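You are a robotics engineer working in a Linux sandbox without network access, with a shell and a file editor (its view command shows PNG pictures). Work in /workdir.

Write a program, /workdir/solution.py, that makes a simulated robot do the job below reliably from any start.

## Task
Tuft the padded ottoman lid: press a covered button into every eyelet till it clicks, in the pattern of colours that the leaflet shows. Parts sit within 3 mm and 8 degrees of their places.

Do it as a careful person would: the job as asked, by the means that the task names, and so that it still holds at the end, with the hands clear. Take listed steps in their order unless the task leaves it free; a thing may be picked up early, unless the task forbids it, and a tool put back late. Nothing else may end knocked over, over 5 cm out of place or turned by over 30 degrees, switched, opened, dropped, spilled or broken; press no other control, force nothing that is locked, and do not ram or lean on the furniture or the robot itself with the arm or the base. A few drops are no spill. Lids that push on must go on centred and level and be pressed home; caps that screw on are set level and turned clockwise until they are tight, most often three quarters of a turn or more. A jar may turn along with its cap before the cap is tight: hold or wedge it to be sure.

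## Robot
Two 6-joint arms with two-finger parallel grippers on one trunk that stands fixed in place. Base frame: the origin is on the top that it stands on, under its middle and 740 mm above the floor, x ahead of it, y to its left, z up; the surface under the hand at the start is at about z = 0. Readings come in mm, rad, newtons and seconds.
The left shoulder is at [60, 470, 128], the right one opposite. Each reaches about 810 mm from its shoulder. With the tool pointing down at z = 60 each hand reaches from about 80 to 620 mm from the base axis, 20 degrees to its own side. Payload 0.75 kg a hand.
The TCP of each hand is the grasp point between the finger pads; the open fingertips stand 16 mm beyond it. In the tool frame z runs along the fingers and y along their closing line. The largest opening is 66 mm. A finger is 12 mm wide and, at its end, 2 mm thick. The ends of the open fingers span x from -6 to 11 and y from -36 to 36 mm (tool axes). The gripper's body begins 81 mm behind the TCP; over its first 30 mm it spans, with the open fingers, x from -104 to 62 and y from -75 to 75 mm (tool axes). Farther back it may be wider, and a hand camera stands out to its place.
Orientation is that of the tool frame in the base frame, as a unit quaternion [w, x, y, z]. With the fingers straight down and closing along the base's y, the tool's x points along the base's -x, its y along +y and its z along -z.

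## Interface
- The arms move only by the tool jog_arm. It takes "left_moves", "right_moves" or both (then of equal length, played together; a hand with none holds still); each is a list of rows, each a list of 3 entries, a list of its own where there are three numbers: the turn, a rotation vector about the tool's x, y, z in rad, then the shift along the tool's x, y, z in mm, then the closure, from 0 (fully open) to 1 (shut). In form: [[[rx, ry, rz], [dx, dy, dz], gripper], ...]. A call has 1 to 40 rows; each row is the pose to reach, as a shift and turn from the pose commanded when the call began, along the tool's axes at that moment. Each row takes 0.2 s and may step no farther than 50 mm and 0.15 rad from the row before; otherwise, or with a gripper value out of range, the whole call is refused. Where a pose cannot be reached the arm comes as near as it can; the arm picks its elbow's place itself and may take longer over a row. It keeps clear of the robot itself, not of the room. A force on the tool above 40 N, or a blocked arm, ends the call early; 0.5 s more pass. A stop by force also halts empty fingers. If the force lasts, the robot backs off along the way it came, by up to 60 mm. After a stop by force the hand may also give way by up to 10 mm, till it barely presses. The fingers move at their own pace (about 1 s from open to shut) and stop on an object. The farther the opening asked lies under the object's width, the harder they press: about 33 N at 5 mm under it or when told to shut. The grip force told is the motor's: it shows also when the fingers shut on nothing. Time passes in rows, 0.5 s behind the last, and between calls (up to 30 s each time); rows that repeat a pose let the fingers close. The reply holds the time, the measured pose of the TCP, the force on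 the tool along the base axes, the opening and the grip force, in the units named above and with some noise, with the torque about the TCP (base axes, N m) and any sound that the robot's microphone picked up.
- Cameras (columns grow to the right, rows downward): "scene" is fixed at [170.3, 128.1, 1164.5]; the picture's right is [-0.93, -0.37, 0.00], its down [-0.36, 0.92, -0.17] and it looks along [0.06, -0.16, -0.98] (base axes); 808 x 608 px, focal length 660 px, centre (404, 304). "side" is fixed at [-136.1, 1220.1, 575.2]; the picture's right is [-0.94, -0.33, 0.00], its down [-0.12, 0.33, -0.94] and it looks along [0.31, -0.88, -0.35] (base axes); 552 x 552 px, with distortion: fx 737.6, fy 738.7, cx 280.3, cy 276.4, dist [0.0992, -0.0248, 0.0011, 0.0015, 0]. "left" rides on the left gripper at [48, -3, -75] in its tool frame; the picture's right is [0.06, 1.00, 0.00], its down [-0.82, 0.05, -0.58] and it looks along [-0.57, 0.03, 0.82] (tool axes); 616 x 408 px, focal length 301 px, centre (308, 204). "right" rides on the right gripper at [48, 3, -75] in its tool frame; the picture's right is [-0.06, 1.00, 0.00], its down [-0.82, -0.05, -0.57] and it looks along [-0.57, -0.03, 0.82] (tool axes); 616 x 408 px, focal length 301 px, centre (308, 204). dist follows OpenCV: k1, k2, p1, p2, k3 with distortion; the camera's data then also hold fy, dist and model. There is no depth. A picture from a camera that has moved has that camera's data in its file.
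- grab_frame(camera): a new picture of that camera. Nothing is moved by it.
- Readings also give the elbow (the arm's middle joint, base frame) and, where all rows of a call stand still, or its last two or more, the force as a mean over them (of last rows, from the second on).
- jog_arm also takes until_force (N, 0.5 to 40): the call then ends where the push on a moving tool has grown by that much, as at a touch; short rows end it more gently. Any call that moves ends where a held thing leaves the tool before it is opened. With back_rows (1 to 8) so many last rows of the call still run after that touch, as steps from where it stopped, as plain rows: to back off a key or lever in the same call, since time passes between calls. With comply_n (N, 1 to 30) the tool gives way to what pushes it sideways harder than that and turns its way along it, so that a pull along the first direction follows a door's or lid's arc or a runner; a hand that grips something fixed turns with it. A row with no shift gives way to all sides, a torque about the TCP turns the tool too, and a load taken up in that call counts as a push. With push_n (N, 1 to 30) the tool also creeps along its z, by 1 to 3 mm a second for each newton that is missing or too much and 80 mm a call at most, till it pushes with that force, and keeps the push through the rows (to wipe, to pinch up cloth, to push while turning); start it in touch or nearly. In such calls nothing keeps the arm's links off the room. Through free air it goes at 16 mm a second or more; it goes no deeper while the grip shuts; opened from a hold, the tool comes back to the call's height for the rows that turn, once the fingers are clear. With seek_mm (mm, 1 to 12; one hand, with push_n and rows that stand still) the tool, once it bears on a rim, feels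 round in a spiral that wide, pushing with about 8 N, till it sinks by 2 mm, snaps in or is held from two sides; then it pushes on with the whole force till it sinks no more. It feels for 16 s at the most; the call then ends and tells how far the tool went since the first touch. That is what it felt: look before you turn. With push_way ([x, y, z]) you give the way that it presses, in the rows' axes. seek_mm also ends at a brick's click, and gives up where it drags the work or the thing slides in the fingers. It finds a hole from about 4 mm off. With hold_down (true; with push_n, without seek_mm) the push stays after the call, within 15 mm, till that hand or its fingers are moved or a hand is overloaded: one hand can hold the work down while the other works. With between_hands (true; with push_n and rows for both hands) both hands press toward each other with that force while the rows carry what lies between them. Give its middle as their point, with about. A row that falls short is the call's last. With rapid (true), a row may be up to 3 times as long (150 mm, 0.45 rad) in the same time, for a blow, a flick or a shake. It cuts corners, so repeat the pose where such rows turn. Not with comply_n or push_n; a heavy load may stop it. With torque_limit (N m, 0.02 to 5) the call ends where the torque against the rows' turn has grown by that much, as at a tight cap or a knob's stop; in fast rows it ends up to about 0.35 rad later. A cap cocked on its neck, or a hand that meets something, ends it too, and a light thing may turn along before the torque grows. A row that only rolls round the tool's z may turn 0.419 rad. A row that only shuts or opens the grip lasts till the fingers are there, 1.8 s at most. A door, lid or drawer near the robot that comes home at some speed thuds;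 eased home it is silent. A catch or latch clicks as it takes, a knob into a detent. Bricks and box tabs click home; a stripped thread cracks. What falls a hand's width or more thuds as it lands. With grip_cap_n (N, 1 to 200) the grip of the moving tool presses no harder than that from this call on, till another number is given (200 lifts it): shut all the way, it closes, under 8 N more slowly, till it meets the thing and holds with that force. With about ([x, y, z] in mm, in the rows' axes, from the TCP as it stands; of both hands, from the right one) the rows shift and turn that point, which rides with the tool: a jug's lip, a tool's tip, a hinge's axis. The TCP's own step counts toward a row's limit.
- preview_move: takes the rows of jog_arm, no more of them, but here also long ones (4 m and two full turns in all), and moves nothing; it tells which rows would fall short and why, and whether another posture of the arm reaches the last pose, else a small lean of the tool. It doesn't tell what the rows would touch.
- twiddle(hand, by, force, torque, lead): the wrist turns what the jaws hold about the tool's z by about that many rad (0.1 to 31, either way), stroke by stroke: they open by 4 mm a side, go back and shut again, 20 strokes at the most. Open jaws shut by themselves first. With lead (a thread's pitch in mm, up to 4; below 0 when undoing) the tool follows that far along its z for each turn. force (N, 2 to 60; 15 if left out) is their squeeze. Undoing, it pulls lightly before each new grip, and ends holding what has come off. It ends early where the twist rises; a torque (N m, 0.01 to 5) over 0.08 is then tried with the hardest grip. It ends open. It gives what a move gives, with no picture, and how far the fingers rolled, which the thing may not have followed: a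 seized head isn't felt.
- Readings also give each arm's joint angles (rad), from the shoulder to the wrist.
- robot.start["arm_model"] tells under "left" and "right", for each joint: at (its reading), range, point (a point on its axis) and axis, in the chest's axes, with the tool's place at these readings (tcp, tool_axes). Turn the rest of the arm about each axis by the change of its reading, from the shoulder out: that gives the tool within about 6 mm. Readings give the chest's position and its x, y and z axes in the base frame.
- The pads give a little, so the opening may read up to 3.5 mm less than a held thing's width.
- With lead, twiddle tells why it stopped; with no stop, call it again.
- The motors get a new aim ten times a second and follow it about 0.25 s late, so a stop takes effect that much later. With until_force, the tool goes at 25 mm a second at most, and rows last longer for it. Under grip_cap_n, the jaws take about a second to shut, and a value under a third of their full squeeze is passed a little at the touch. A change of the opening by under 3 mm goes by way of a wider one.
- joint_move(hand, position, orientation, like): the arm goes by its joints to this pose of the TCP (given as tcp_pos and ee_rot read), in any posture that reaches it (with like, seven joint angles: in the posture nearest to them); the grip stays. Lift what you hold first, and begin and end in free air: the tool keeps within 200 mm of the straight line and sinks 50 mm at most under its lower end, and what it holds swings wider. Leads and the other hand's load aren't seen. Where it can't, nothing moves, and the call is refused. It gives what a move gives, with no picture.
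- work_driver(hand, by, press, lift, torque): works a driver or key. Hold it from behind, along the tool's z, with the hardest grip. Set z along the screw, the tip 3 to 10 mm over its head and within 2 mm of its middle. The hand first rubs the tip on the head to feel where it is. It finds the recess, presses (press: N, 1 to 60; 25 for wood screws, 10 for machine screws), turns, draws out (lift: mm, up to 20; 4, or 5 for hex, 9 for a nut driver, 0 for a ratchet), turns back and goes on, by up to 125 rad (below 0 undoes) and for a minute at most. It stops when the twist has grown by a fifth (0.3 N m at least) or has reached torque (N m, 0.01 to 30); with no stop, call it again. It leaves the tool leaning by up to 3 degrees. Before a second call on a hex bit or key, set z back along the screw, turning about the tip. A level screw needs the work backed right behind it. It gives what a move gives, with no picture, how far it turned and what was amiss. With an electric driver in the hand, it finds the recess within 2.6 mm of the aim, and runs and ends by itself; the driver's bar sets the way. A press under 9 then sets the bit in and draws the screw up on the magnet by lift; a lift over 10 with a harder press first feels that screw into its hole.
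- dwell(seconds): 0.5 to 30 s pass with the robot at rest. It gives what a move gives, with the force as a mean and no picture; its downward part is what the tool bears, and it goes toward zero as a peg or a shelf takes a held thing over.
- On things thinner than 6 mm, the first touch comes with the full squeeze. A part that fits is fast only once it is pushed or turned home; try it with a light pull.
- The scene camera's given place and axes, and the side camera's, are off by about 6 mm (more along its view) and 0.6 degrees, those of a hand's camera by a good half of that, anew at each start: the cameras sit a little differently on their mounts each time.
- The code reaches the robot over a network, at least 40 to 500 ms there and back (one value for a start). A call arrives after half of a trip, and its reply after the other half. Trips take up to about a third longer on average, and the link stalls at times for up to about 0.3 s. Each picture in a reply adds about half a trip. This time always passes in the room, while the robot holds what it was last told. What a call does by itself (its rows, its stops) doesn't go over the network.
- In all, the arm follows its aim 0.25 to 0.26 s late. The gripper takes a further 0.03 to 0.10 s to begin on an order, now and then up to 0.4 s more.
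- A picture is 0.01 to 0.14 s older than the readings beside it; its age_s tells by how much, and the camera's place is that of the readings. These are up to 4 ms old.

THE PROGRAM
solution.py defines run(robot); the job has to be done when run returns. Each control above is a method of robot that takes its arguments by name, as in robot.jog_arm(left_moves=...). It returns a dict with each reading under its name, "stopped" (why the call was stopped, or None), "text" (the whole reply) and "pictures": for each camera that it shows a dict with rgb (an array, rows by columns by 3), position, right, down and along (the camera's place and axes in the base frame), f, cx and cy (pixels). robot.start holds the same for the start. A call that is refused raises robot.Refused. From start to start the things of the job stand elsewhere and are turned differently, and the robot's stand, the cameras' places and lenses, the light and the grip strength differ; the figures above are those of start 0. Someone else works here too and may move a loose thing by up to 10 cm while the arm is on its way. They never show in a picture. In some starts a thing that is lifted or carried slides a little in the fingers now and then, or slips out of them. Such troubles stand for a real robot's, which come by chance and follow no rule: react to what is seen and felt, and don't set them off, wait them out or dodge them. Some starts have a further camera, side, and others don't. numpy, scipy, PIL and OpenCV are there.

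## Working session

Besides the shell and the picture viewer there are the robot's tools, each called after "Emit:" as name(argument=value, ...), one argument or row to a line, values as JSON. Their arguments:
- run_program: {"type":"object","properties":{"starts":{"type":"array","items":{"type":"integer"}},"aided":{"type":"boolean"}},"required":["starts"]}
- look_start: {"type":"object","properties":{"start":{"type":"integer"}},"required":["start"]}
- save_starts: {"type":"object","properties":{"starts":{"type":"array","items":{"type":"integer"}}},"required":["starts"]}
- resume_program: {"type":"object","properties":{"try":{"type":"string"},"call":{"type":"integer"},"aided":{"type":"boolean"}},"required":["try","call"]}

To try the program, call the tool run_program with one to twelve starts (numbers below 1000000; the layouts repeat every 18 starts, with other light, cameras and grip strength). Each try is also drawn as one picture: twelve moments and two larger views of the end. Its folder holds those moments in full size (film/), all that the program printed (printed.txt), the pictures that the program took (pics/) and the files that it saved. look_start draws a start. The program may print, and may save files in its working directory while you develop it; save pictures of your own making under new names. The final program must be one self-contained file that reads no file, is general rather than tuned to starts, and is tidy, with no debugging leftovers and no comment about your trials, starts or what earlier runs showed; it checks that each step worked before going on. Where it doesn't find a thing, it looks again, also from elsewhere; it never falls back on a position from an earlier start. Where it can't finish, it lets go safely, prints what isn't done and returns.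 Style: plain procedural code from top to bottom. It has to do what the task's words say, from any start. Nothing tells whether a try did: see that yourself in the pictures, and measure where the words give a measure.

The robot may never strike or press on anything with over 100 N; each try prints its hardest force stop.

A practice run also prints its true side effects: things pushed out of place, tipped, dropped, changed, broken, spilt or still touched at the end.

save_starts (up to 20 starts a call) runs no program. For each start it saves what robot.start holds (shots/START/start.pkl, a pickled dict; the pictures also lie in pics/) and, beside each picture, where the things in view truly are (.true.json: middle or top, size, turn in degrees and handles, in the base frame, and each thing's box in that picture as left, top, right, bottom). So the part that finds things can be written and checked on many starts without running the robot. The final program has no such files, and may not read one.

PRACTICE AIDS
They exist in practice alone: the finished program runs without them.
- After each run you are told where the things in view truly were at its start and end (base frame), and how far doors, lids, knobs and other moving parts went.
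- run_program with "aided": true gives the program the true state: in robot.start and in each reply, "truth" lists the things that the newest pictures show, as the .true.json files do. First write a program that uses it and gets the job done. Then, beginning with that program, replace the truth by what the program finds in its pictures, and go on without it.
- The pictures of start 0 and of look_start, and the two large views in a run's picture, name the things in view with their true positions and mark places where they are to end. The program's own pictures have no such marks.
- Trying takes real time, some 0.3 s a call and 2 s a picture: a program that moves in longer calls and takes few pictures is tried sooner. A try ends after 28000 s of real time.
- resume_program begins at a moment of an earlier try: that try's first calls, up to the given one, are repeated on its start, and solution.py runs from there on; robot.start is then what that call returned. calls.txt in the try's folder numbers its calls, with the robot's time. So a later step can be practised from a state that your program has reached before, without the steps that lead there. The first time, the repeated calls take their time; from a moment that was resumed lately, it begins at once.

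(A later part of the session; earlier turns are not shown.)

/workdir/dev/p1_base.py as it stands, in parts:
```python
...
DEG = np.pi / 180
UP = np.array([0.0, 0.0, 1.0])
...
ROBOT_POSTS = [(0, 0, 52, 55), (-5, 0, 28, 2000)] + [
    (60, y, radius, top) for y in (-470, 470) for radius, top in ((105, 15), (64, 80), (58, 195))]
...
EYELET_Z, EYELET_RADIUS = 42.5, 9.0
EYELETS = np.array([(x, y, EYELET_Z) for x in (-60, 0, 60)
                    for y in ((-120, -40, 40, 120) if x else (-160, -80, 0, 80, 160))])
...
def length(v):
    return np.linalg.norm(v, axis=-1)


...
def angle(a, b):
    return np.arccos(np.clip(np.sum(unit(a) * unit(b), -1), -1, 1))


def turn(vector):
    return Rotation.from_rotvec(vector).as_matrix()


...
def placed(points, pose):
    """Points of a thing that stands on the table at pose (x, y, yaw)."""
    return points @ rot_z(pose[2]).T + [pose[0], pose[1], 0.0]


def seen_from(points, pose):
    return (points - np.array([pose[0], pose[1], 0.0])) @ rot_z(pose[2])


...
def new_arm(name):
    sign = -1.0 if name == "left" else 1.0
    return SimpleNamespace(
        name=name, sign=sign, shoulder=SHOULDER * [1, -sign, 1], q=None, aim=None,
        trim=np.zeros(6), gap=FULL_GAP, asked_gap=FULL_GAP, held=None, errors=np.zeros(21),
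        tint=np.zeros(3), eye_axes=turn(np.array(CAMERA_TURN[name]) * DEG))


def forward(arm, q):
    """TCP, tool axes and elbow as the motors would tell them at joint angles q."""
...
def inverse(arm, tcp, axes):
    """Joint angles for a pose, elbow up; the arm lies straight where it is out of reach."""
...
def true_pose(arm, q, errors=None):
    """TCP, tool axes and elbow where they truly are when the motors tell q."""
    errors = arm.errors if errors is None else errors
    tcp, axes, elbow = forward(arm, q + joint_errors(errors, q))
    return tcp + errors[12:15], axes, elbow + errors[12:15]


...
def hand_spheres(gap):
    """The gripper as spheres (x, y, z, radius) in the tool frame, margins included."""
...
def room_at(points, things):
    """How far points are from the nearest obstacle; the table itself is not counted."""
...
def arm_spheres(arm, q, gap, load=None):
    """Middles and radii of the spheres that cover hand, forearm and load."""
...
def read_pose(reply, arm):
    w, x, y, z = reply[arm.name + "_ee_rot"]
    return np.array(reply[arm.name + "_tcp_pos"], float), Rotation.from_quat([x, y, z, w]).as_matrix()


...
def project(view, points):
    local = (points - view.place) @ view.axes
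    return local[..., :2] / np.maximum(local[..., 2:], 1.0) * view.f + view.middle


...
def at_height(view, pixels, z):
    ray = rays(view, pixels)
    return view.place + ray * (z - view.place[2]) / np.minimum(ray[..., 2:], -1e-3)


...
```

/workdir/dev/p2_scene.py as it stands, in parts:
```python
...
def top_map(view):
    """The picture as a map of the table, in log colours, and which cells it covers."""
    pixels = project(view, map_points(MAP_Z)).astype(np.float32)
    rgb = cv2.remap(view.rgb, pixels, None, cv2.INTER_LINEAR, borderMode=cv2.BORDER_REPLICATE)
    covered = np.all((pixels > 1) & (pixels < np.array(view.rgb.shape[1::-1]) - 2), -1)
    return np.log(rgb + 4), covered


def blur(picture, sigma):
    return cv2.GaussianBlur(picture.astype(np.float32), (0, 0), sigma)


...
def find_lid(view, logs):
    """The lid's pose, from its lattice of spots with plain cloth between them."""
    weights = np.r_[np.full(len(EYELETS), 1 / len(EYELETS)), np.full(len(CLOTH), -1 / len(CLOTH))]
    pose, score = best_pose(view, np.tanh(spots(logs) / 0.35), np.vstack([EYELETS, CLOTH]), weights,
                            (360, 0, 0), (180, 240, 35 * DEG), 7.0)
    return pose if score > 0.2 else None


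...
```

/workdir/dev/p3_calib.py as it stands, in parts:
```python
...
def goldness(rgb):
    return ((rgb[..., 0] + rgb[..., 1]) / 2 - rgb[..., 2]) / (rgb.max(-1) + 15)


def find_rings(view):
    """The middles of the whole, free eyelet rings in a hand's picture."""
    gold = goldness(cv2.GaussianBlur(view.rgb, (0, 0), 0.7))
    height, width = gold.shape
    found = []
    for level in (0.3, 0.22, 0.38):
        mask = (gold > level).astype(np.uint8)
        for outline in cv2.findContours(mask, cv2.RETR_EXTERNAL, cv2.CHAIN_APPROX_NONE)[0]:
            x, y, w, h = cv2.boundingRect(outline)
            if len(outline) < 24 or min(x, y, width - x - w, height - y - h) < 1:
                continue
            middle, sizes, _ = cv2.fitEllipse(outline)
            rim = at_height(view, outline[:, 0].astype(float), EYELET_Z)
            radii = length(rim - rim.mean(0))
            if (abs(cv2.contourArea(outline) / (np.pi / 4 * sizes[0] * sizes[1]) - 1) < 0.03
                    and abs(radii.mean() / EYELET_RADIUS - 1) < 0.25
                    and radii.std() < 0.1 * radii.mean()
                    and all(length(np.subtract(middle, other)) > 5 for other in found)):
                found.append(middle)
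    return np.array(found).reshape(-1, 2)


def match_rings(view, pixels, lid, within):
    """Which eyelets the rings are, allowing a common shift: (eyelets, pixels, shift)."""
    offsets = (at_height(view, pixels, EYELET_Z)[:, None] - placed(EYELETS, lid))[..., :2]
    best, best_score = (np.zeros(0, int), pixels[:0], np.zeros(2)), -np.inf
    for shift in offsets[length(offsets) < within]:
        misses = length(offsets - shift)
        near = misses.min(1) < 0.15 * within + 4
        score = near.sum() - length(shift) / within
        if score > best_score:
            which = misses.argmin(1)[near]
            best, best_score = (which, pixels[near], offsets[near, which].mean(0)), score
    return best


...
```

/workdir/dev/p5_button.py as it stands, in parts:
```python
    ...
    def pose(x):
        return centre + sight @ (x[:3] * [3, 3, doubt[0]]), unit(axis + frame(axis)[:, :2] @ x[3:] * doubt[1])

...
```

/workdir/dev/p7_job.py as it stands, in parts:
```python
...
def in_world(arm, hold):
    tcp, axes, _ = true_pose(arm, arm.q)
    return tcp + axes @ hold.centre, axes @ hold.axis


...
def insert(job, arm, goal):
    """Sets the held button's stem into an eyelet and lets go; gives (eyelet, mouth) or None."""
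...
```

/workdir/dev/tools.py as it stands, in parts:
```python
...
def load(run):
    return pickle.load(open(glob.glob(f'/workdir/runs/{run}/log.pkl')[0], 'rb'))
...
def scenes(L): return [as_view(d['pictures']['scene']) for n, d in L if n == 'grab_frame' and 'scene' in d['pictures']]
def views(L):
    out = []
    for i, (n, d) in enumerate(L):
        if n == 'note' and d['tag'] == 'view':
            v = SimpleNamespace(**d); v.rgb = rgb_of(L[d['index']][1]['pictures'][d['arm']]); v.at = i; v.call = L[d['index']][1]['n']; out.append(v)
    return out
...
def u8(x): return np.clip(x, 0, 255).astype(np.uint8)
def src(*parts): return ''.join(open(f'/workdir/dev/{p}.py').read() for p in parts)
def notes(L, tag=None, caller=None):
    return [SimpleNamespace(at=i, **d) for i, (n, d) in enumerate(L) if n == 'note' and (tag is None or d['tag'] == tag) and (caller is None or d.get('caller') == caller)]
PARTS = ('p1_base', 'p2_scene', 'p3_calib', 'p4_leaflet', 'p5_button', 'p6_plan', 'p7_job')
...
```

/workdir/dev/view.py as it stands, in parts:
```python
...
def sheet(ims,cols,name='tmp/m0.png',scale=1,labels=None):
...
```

View /workdir/tmp/m0.png

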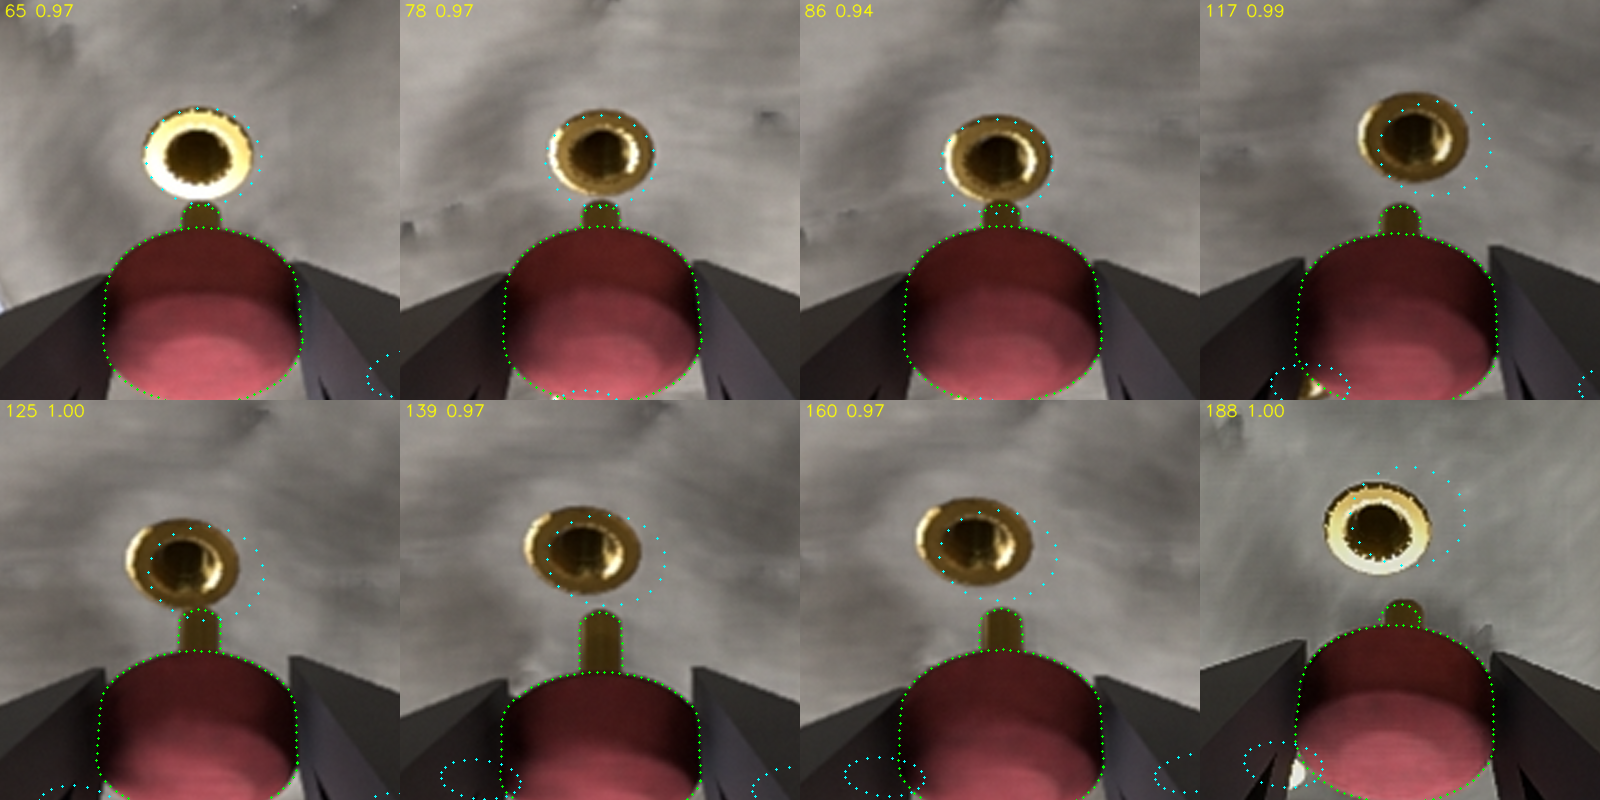

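```bash
cd /workdir; cat > tmp/v2.py <<'E'
import sys; sys.path.insert(0,'/workdir/dev')
from tools import *
exec(src(*PARTS))
L=load(sys.argv[1]); V=views(L)
lid=[t for t in L[0][1]['truth'] if 'lid' in t['name']][0]; tl=[*lid['centre'][:2],((lid['yaw']+180)%180-90)*DEG]
F=notes(L,'fit_button','measure_hold')
for a,b in zip(map(int,sys.argv[2::2]),map(int,sys.argv[3::2])):
  for i,(n,d) in enumerate(L):
    if n=='jog_arm' and a<=d['n']<=b:
        v=[v for v in V if v.at<i][-1]; arm=new_arm(v.arm); arm.errors=v.errors
        f=[f for f in F if f.at<i][-1]; vf=[v for v in V if v.at<f.at][-1]; tcp,R,_=true_pose(arm,vf.q); hold=SimpleNamespace(centre=(f.pose[0]-tcp)@R,axis=f.pose[1]@R)
        arm.q=inverse(arm,*read_pose(d,arm)); c,ax=in_world(arm,hold)
        T=[t for t in d.get('truth',[]) if t['name']=='covered button']; t=min(T,key=lambda t:length(c-t['centre']))
        m=[x for x in L[i+1:i+3] if x[0]=='note' and x[1]['tag']=='move']
        print(d['n'],m[0][1]['caller'] if m else 'gap','mid',seen_from(c+6.7*ax,v.lid).round(1),'t%.0f'%(angle(ax,-UP)/DEG),'true',seen_from(np.array(t['centre'],float),tl),t['tilt'],'F',d[v.arm+'_wrist_force'],'gap',d[v.arm+'_finger_gap'], 'goal-q',(forward(arm,m[0][1]['stops'][-1])[0]-forward(arm,arm.q)[0]).round(1) if m else '', 'snap'*('snap' in d['text']))
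  print()
E
python3 tmp/v2.py 010_start3 79 85 91 103 118 124 132 141 161 173
```

```text
79 settle mid [  -0.4 -160.5   61.4] t0 true [  -3. -161.   61.] 1 F [-0.2, -0.6, 2.7] gap 24.1 goal-q [-1.6 -0.4  1.2] 
80 settle mid [  -1.1 -161.    61.6] t0 true [  -4. -162.   61.] 1 F [3.6, 3.2, -3.5] gap 24.1 goal-q [-0.9  0.1  0.9] 
81 settle mid [  -1.3 -161.1   61.8] t0 true [  -4. -162.   61.] 1 F [3.9, 3.0, -1.6] gap 24.1 goal-q [-0.7  0.2  0.7] 
82 settle mid [  -2.4 -160.2   62. ] t0 true [  -5. -161.   61.] 1 F [4.9, 4.1, -2.1] gap 24.1 goal-q [ 0.4 -0.7  0.5] 
83 descend mid [   0.  -159.7   52.2] t1 true [  -3. -161.   52.] 1 F [1.4, 1.3, 5.7] gap 24.1 goal-q [-1.9 -1.  -4.7] 
84 rise mid [  -0.6 -160.3   66.1] t1 true [  -3. -161.   66.] 1 F [0.9, 1.2, -4.4] gap 24.1 goal-q [0.6 0.6 0.1] 
85 travel mid [  -1.2 -160.2   69.5] t0 true [  -4. -161.   69.] 2 F [0.2, -0.9, -3.9] gap 24.1 goal-q [1.1 0.2 2. ] 

91 settle mid [   0.  -158.5   63.1] t0 true [  -3. -159.   62.] 1 F [0.3, 0.0, 3.4] gap 24.1 goal-q [ 0.3 -0.7 -0.6] 
92 settle mid [   0.6 -158.1   62.7] t0 true [  -2. -159.   62.] 1 F [2.8, 5.3, -0.3] gap 24.1 goal-q [-0.2 -1.1 -0.1] 
93 settle mid [  -0.3 -160.1   60.2] t0 true [  -3. -161.   60.] 1 F [5.4, 5.7, -0.5] gap 24.1 goal-q [0.6 0.9 2.3] 
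94 settle mid [  -0.4 -160.4   61.3] t0 true [  -3. -161.   61.] 2 F [-0.3, 0.1, -3.3] gap 24.1 goal-q [0.7 1.1 1.2] 
95 descend mid [   1.6 -158.5   51.1] t1 true [  -1. -159.   50.] 1 F [-0.2, 0.9, 3.4] gap 24.1 goal-q [-1.1 -0.5 -3.6] 
96 rise mid [   1.7 -158.2   50.7] t1 true [  -2. -160.   41.] 0 F [0.6, 0.4, 2.1] gap 40.3 goal-q [-0.1 -0.3 28.3] 
97 rise mid [   1.9 -158.1   80.8] t1 true [  -2. -160.   41.] 0 F [0.7, 1.2, -4.2] gap 40.3 goal-q [-0.2 -0.1 -2.1] 
99 settle mid [   2.1 -158.1   81.5] t1 true [  -2. -160.   41.] 0 F [2.3, 2.6, -3.2] gap 0.1 goal-q [  0.9   1.1 -18.4] 
100 settle mid [   4.2 -156.6   66.2] t2 true [  -2. -160.   41.] 0 F [0.7, 0.5, 2.4] gap 0.1 goal-q [-1.  -0.3 -2.9] 
101 settle mid [   3.7 -157.7   63.2] t1 true [  -2. -160.   41.] 0 F [-3.7, -3.6, 0.2] gap 0.1 goal-q [-0.8  0.6  0.1] 
102 descend mid [   4.  -157.7   54. ] t1 true [  -2. -160.   39.] 0 F [-1.8, -1.1, 0.0] gap 0.1 goal-q [-1.   0.7 -7.7] snap
103 rise mid [   3.3 -158.5  101.8] t1 true [  -2. -160.   39.] 0 F [1.3, 1.1, -4.3] gap 0.1 goal-q [ 0.7  0.8 -7.9] 

118 settle mid [-1.6 -1.1 61.4] t0 true [-4.  2. 58.] 0 F [0.8, 0.0, 3.3] gap 24.5 goal-q [ 2.8 -2.9  1.1] 
119 settle mid [ 0.1 -3.4 60.8] t0 true [-2.  0. 58.] 1 F [3.2, 4.4, -1.8] gap 24.5 goal-q [ 1.1 -0.6  1.7] 
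120 settle mid [ 0.1 -4.1 61. ] t0 true [-2. -1. 58.] 1 F [3.6, 5.8, -1.6] gap 24.5 goal-q [1.  0.  1.5] 
121 settle mid [ 0.9 -4.5 62.9] t0 true [-1. -1. 60.] 1 F [3.2, 5.8, -3.0] gap 24.5 goal-q [ 0.3  0.4 -0.4] 
122 descend mid [ 3.1 -0.9 54.9] t1 true [ 1.  2. 52.] 4 F [-0.6, -0.5, 6.8] gap 24.5 goal-q [-1.7 -2.8 -7.3] 
123 rise mid [ 4.2  0.2 71. ] t2 true [ 2.  3. 68.] 5 F [0.5, 2.0, -4.2] gap 24.5 goal-q [-1.1 -1.  -2. ] 
124 travel mid [ 0.4 -0.9 69.4] t0 true [-2.  2. 66.] 7 F [-5.3, -7.3, -1.1] gap 24.5 goal-q [-0.4  0.8  2.1] 

132 settle mid [ 4.8 -3.1 61.4] t0 true [ 3.  0. 58.] 0 F [0.6, 0.7, 2.5] gap 24.5 goal-q [-2.4  1.4  1.2] 
133 settle mid [ 4.1 -3.6 61.7] t0 true [ 2.  0. 59.] 0 F [-0.8, -1.9, -3.4] gap 24.5 goal-q [-1.8  1.9  0.8] 
134 settle mid [ 2.6 -2.4 62.3] t0 true [ 1.  1. 59.] 0 F [-1.5, -1.2, -2.3] gap 24.5 goal-q [-0.4  0.7  0.2] 
135 settle mid [ 2.6 -1.4 62.9] t0 true [ 0.  2. 60.] 0 F [3.1, 4.1, -0.4] gap 24.5 goal-q [-0.3 -0.3 -0.4] 
136 descend mid [ 3.9  2.1 57.7] t1 true [ 2.  5. 55.] 5 F [-1.4, -1.5, 9.4] gap 24.5 goal-q [ -1.4  -3.5 -10. ] 
137 rise mid [ 4.1  4.8 73.1] t2 true [ 2.  8. 70.] 6 F [0.7, 1.6, -3.7] gap 24.5 goal-q [-0.2 -2.6 -1.4] 
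138 travel mid [ 0.3 -0.1 70.2] t1 true [-2.  3. 67.] 7 F [4.3, 6.4, -2.3] gap 24.5 goal-q [-0.3 -0.   1.2] 
140 settle mid [ 0.2 -6.  62.3] t0 true [-2. -3. 59.] 0 F [5.8, 7.5, -1.7] gap 24.5 goal-q [-0.1  0.1  0.3] 
141 descend mid [ 0.7 -4.2 51.7] t1 true [-1. -1. 48.] 0 F [1.5, 5.0, 3.4] gap 24.5 goal-q [-0.5 -1.6 -4.1] 

161 settle mid [ 1.3 -3.7 63.1] t0 true [-1.  0. 60.] 0 F [-4.6, -6.8, -1.0] gap 24.6 goal-q [-0.3 -0.9 -0.6] 
162 settle mid [ 1.3 -3.8 61.6] t0 true [-1. -1. 59.] 0 F [4.9, 7.5, -1.2] gap 24.6 goal-q [-0.4 -0.8  0.9] 
163 settle mid [-0.2 -4.8 63.3] t0 true [-3. -1. 60.] 1 F [5.4, 9.4, -0.9] gap 24.6 goal-q [ 1.2  0.2 -0.8] 
164 settle mid [ 0.3 -3.8 62.1] t0 true [-2. -1. 59.] 0 F [-4.7, -7.3, -0.6] gap 24.6 goal-q [ 0.6 -0.8  0.4] 
165 descend mid [ 1.2 -3.9 49.3] t1 true [-1. -1. 46.] 1 F [-0.1, 2.8, 3.1] gap 24.6 goal-q [-0.2 -0.6 -1.8] 
166 rise mid [ 1.7 -5.4 46.5] t0 true [ 0.  0. 41.] 0 F [0.7, 1.6, 2.5] gap 40.1 goal-q [ 0.  -0.2 28.2] 
167 rise mid [ 2.7 -6.9 74.9] t1 true [ 0.  0. 41.] 0 F [1.5, 1.6, -4.4] gap 40.1 goal-q [-0.9  1.5 -0.4] 
169 settle mid [ 3.1 -6.5 76.5] t1 true [ 0.  0. 41.] 0 F [3.1, 5.1, -2.7] gap 0.0 goal-q [ -0.5   4.2 -10. ] 
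170 settle mid [ 5.4 -4.7 65.9] t1 true [ 0.  0. 41.] 0 F [-4.5, -6.1, 0.8] gap 0.0 goal-q [-2.8  2.3  0.7] 
171 settle mid [ 1.7 -1.3 67. ] t1 true [ 0.  0. 41.] 0 F [-0.7, -1.8, -1.3] gap 0.0 goal-q [ 0.9 -1.  -0.4] 
172 descend mid [ 3.5  1.5 59.4] t2 true [ 0.  0. 39.] 0 F [-0.5, -0.3, 8.9] gap 0.0 goal-q [-0.8 -3.6 -9.7] snap
173 rise mid [  3.2   0.9 100.1] t2 true [ 0.  0. 39.] 0 F [1.3, 1.7, -4.3] gap 0.0 goal-q [ 0.3  0.7 -0.7] 
```

```bash
cd /workdir; python3 - <<'E'
s=open('/workdir/dev/p3_calib.py').read()
a=s.index('def find_rings'); b=s.index('def match_rings')
s=s[:a]+'''def find_rings(view):
    """The middles of the whole, free eyelet rings in a hand's picture; they are gold or glare."""
    rgb = blur(view.rgb, 0.7)
    cloth = cv2.medianBlur(rgb.astype(np.uint8), 91).astype(np.float32)
    lighter = np.log((rgb.mean(-1) + 4) / (cloth.mean(-1) + 4))
    brass = goldness(rgb) - goldness(cloth) + 0.75 * np.maximum(lighter, 0)
    height, width = brass.shape
    found = []
    for level in (0.24, 0.18, 0.31, 0.13):
        mask = (brass > level).astype(np.uint8)
        for outline in cv2.findContours(mask, cv2.RETR_EXTERNAL, cv2.CHAIN_APPROX_NONE)[0]:
            x, y, w, h = cv2.boundingRect(outline)
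            if len(outline) < 24 or min(x, y, width - x - w, height - y - h) < 1:
                continue
            rim = at_height(view, outline[:, 0].astype(float), EYELET_Z)[:, :2]
            middle = np.array(cv2.fitEllipse(rim.astype(np.float32))[0])
            radii = length(rim - middle)
            pixel = project(view, np.r_[middle, EYELET_Z])
            if (abs(radii.mean() / EYELET_RADIUS - 1) < 0.25 and radii.std() < 0.07 * EYELET_RADIUS
                    and all(length(pixel - other) > 5 for other in found)):
                found.append(pixel)
    return np.array(found).reshape(-1, 2)


'''+s[b:]
open('/workdir/dev/p3_calib.py','w').write(s)
E
cat > tmp/v3.py <<'E'
import sys; sys.path.insert(0,'/workdir/dev')
from tools import *
exec(src(*PARTS))
L=load(sys.argv[1]); V=views(L); F=notes(L,'fit_button','measure_hold')
ims=[]
for v in V:
    if v.caller=='view_from' and v.n>38: continue
    if v.caller not in('hover','view_from'): continue
    t=time.time(); R=find_rings(v); w,p,s=match_rings(v,R,v.lid,35 if v.caller=='view_from' else 10)
    out=''
    if v.caller=='hover' and len(w)>=3:
        P=placed(EYELETS,v.lid)[w]
        def cam(x): return SimpleNamespace(f=v.f,middle=v.middle,place=v.place+x[:3],axes=turn(x[3:]/200)@v.axes)
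        r=least_squares(lambda x:np.r_[(project(cam(x),P)-p).ravel()/.3,x/[5,5,5,2,2,2]],np.zeros(6)); c=cam(r.x)
        f=[f for f in F if f.at>v.at][0]; m=c.place+c.axes@((f.pose[0]+6.7*f.pose[1]-v.place)@v.axes)
        T=[t for t in L[v.index][1].get('truth',[]) if t['name']=='covered button']; t=min(T,key=lambda t:length(m-t['centre']))
        out='pnp',r.x[:3],(r.x[3:]/200/DEG).round(2),'rms %.2f'%(.3*r.fun[:-6].std()),'mid',seen_from(m,v.lid),'true z',t['centre'][2]
    print(v.n,v.arm[0],v.caller,len(R),len(w),s,*out)
    im=u8(v.rgb).copy()
    for q in R: cv2.drawMarker(im,tuple(np.round(q).astype(int).tolist()),(0,255,0),0,10)
    if v.n in (65,117,188,160,5,25): ims.append(im)
sheet(ims,3,'tmp/m0.png',0.8)
E
python3 tmp/v3.py 010_start3
```

```text
7 l view_from 5 5 [-14.32 -14.53]
9 l view_from 9 9 [ 4.9  -2.05]
11 l view_from 11 11 [1.42 0.78]
13 l view_from 8 8 [ 2.56 -0.93]
15 l view_from 8 8 [-0.75 -0.73]
17 l view_from 7 7 [-2.48 -1.52]
19 l view_from 4 4 [ 0.4  -2.05]
24 r view_from 8 7 [  0.93 -11.61]
26 r view_from 9 9 [-0.81 -2.79]
28 r view_from 7 7 [4.16 2.23]
30 r view_from 9 8 [ 2.23 -0.58]
32 r view_from 5 5 [ 0.33 -2.19]
34 r view_from 9 8 [-1.84 -0.17]
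36 r view_from 5 5 [1.54 0.75]
65 r hover 2 2 [-0.79 -1.18]
70 r hover 2 2 [-1.18 -1.09]
74 r hover 3 3 [-0.99 -1.23] pnp [0.74 0.56 0.05] [ 0.22  0.25 -0.41] rms 0.02 mid [  -1.27 -157.74   68.4 ] true z 68.0
78 r hover 3 3 [-1.06 -1.49] pnp [-0.53  0.59 -0.12] [ 0.26 -0.49 -0.31] rms 0.09 mid [  -1.56 -161.1    73.55] true z 72.0
86 r hover 3 3 [-0.97 -1.17] pnp [ 0.46  0.8  -0.09] [ 0.16  0.09 -0.4 ] rms 0.01 mid [  -0.49 -159.63   69.46] true z 69.0
90 r hover 3 3 [-0.87 -1.32] pnp [-0.66  0.89 -0.54] [ 0.26 -0.44 -0.41] rms 0.09 mid [  -0.14 -158.57   70.59] true z 69.0
117 r hover 3 3 [ 1.67 -3.75] pnp [-2.37  5.49 -1.5 ] [-0.07 -0.18 -0.85] rms 0.13 mid [ 2.84  0.7  71.89] true z 70.0
125 r hover 2 2 [ 2.16 -3.39]
131 r hover 3 3 [ 1.18 -3.43] pnp [-1.88  5.23 -1.23] [-0.12 -0.24 -0.75] rms 0.14 mid [-5.22  5.22 69.42] true z 68.0
139 r hover 3 3 [ 1.9  -3.56] pnp [-2.39  5.33 -1.32] [-0.04 -0.13 -0.82] rms 0.13 mid [-1.19  4.14 69.29] true z 67.0
160 r hover 4 4 [ 0.76 -3.98] pnp [-1.8   5.83 -1.73] [ 0.11 -0.24 -0.71] rms 0.12 mid [-2.59  3.21 70.08] true z 68.0
188 l hover 2 2 [ 1.69 -4.67]
192 l hover 3 3 [ 1.8  -5.61] pnp [-1.2   6.03 -0.21] [-0.11 -0.16 -0.48] rms 0.03 mid [ -0.87 164.75  71.77] true z 70.0
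196 l hover 3 3 [ 2.04 -5.94] pnp [-1.29  5.74 -0.34] [-0.   -0.03 -0.4 ] rms 0.02 mid [  0.1  163.88  74.49] true z 72.0
```

View /workdir/tmp/m0.png

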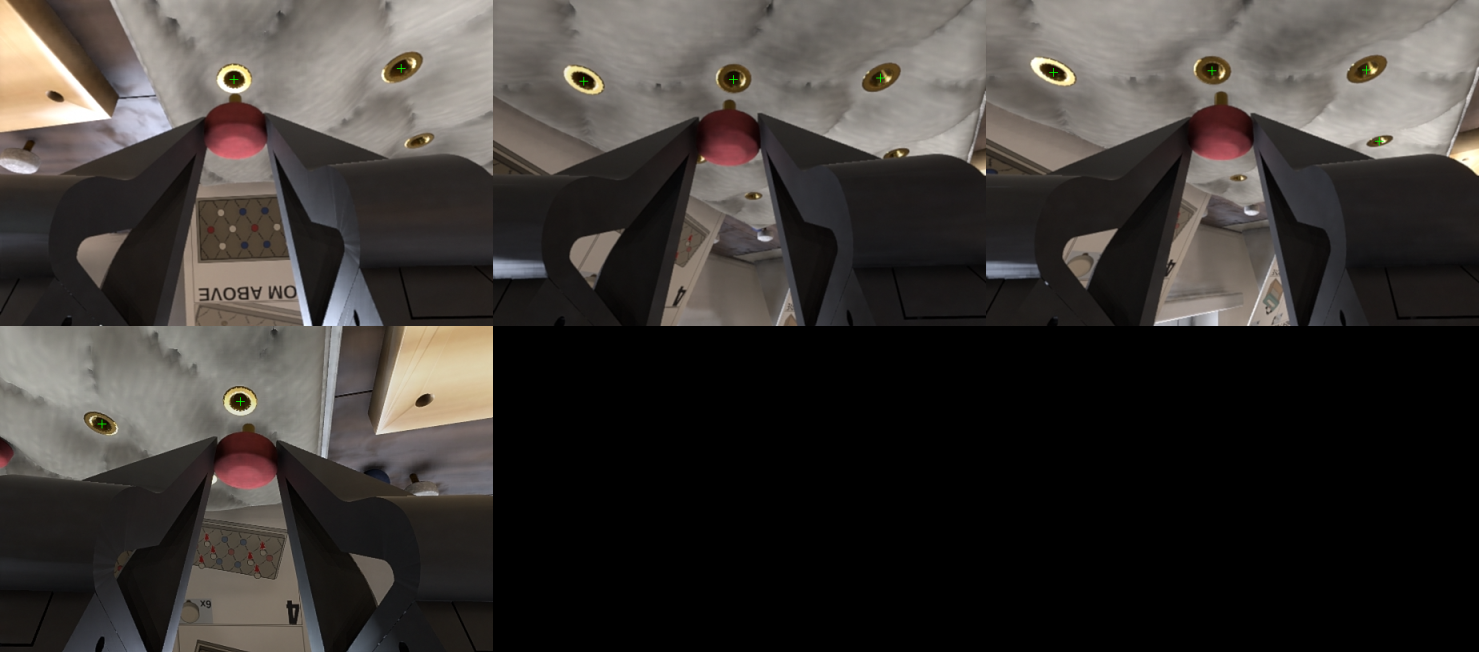

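```bash
cd /workdir; cat > tmp/v4.py <<'E'
import sys; sys.path.insert(0,'/workdir/dev')
from tools import *
exec(src(*PARTS))
L=load(sys.argv[1]); S=scenes(L)
for s,v in zip(notes(L,'survey'),S):
    if s.job.scene is not None: v.place,v.axes=s.job.scene
    logs,_=top_map(v); print(s.n,s.job.lid*[1,1,1/DEG],find_lid(v,logs)*[1,1,1/DEG],s.job.leaflet*[1,1,1/DEG])
for m in notes(L,'move'):
    if m.n in (49,61):
        a=new_arm(m.arm); a.errors=views(L)[-1].errors if 0 else [v for v in notes(L,'view') if v.arm==m.arm][-1].errors
        q=m.stops[-1]; P,r=arm_spheres(a,q,46); room=room_at(P,([],ROBOT_POSTS))-r; k=np.argsort(room)[:4]
        print(m.n,q,true_pose(a,q)[0],room[k],P[k],hand_spheres(46)[np.minimum(k,len(hand_spheres(46))-1)])
E
python3 tmp/v4.py 010_start3
```

```text
5 [392.13  24.15  -0.02] [392.13  24.15  -0.02] [531.7   -2.4    0.41]
39 [382.99  24.66  -0.22] [383.45  29.25  -0.17] [521.87   2.4    0.35]
45 [382.99  24.66  -0.22] [383.45  29.25  -0.09] [522.45   2.4    0.2 ]
54 [382.99  24.66  -0.22] [383.45  29.25  -0.17] [522.06   2.02   0.35]
68 [382.99  24.66  -0.22] [383.45  29.25  -0.09] [522.06   2.4    0.35]
72 [382.99  24.66  -0.22] [383.45  29.25  -0.09] [521.87   2.4    0.35]
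76 [382.99  24.66  -0.22] [383.45  29.25  -0.17] [522.45   2.98   0.2 ]
88 [382.99  24.66  -0.22] [383.45  29.25  -0.02] [521.87   2.59   0.3 ]
106 [382.33  29.25  -0.73] [382.33  29.25  -0.73] [521.9    2.4    0.35]
128 [382.33  29.25  -0.73] [382.33  29.25  -0.73] [521.9    2.4    0.35]
149 [382.33  29.25  -0.73] [382.33  29.25  -0.73] [521.9    2.4    0.35]
176 [382.33  29.25  -0.73] [380.2   27.12  -0.73] [521.98   2.4    0.37]
190 [382.33  29.25  -0.73] [381.88  29.25  -0.68] [521.84   2.02   0.45]
194 [382.33  29.25  -0.73] [380.2   27.12  -0.73] [521.98   2.4    0.35]
49 [ 0.78 -0.41  2.58  0.3   1.24 -2.41] [ 112.32 -334.33   71.29] [11.96 19.12 31.13 32.39] [[ 111.28 -412.62  146.27]
 [ 122.55 -413.75  174.05]
 [  99.96 -379.36  104.7 ]
 [ 100.28 -382.87  117.39]] [[ -22.     78.    -72.      7.  ]
 [ -22.     78.   -102.      7.  ]
 [ -19.83   46.04  -28.      3.93]
 [ -24.     49.5   -40.      5.  ]]
61 [ 1.68 -0.29  2.66 -0.38  1.05  2.45] [ 107.7  -332.93   32.58] [ 8.59 11.08 11.22 11.46] [[  61.64 -396.43  107.4 ]
 [  96.29 -359.08   24.24]
 [  82.22 -354.65   25.83]
 [ 102.17 -362.56   27.08]] [[-22.   -78.   -72.     7.  ]
 [  0.   -28.33   9.     0.62]
 [ 12.65 -31.67   2.     1.25]
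 [ -7.4  -28.33   9.     0.62]]
```

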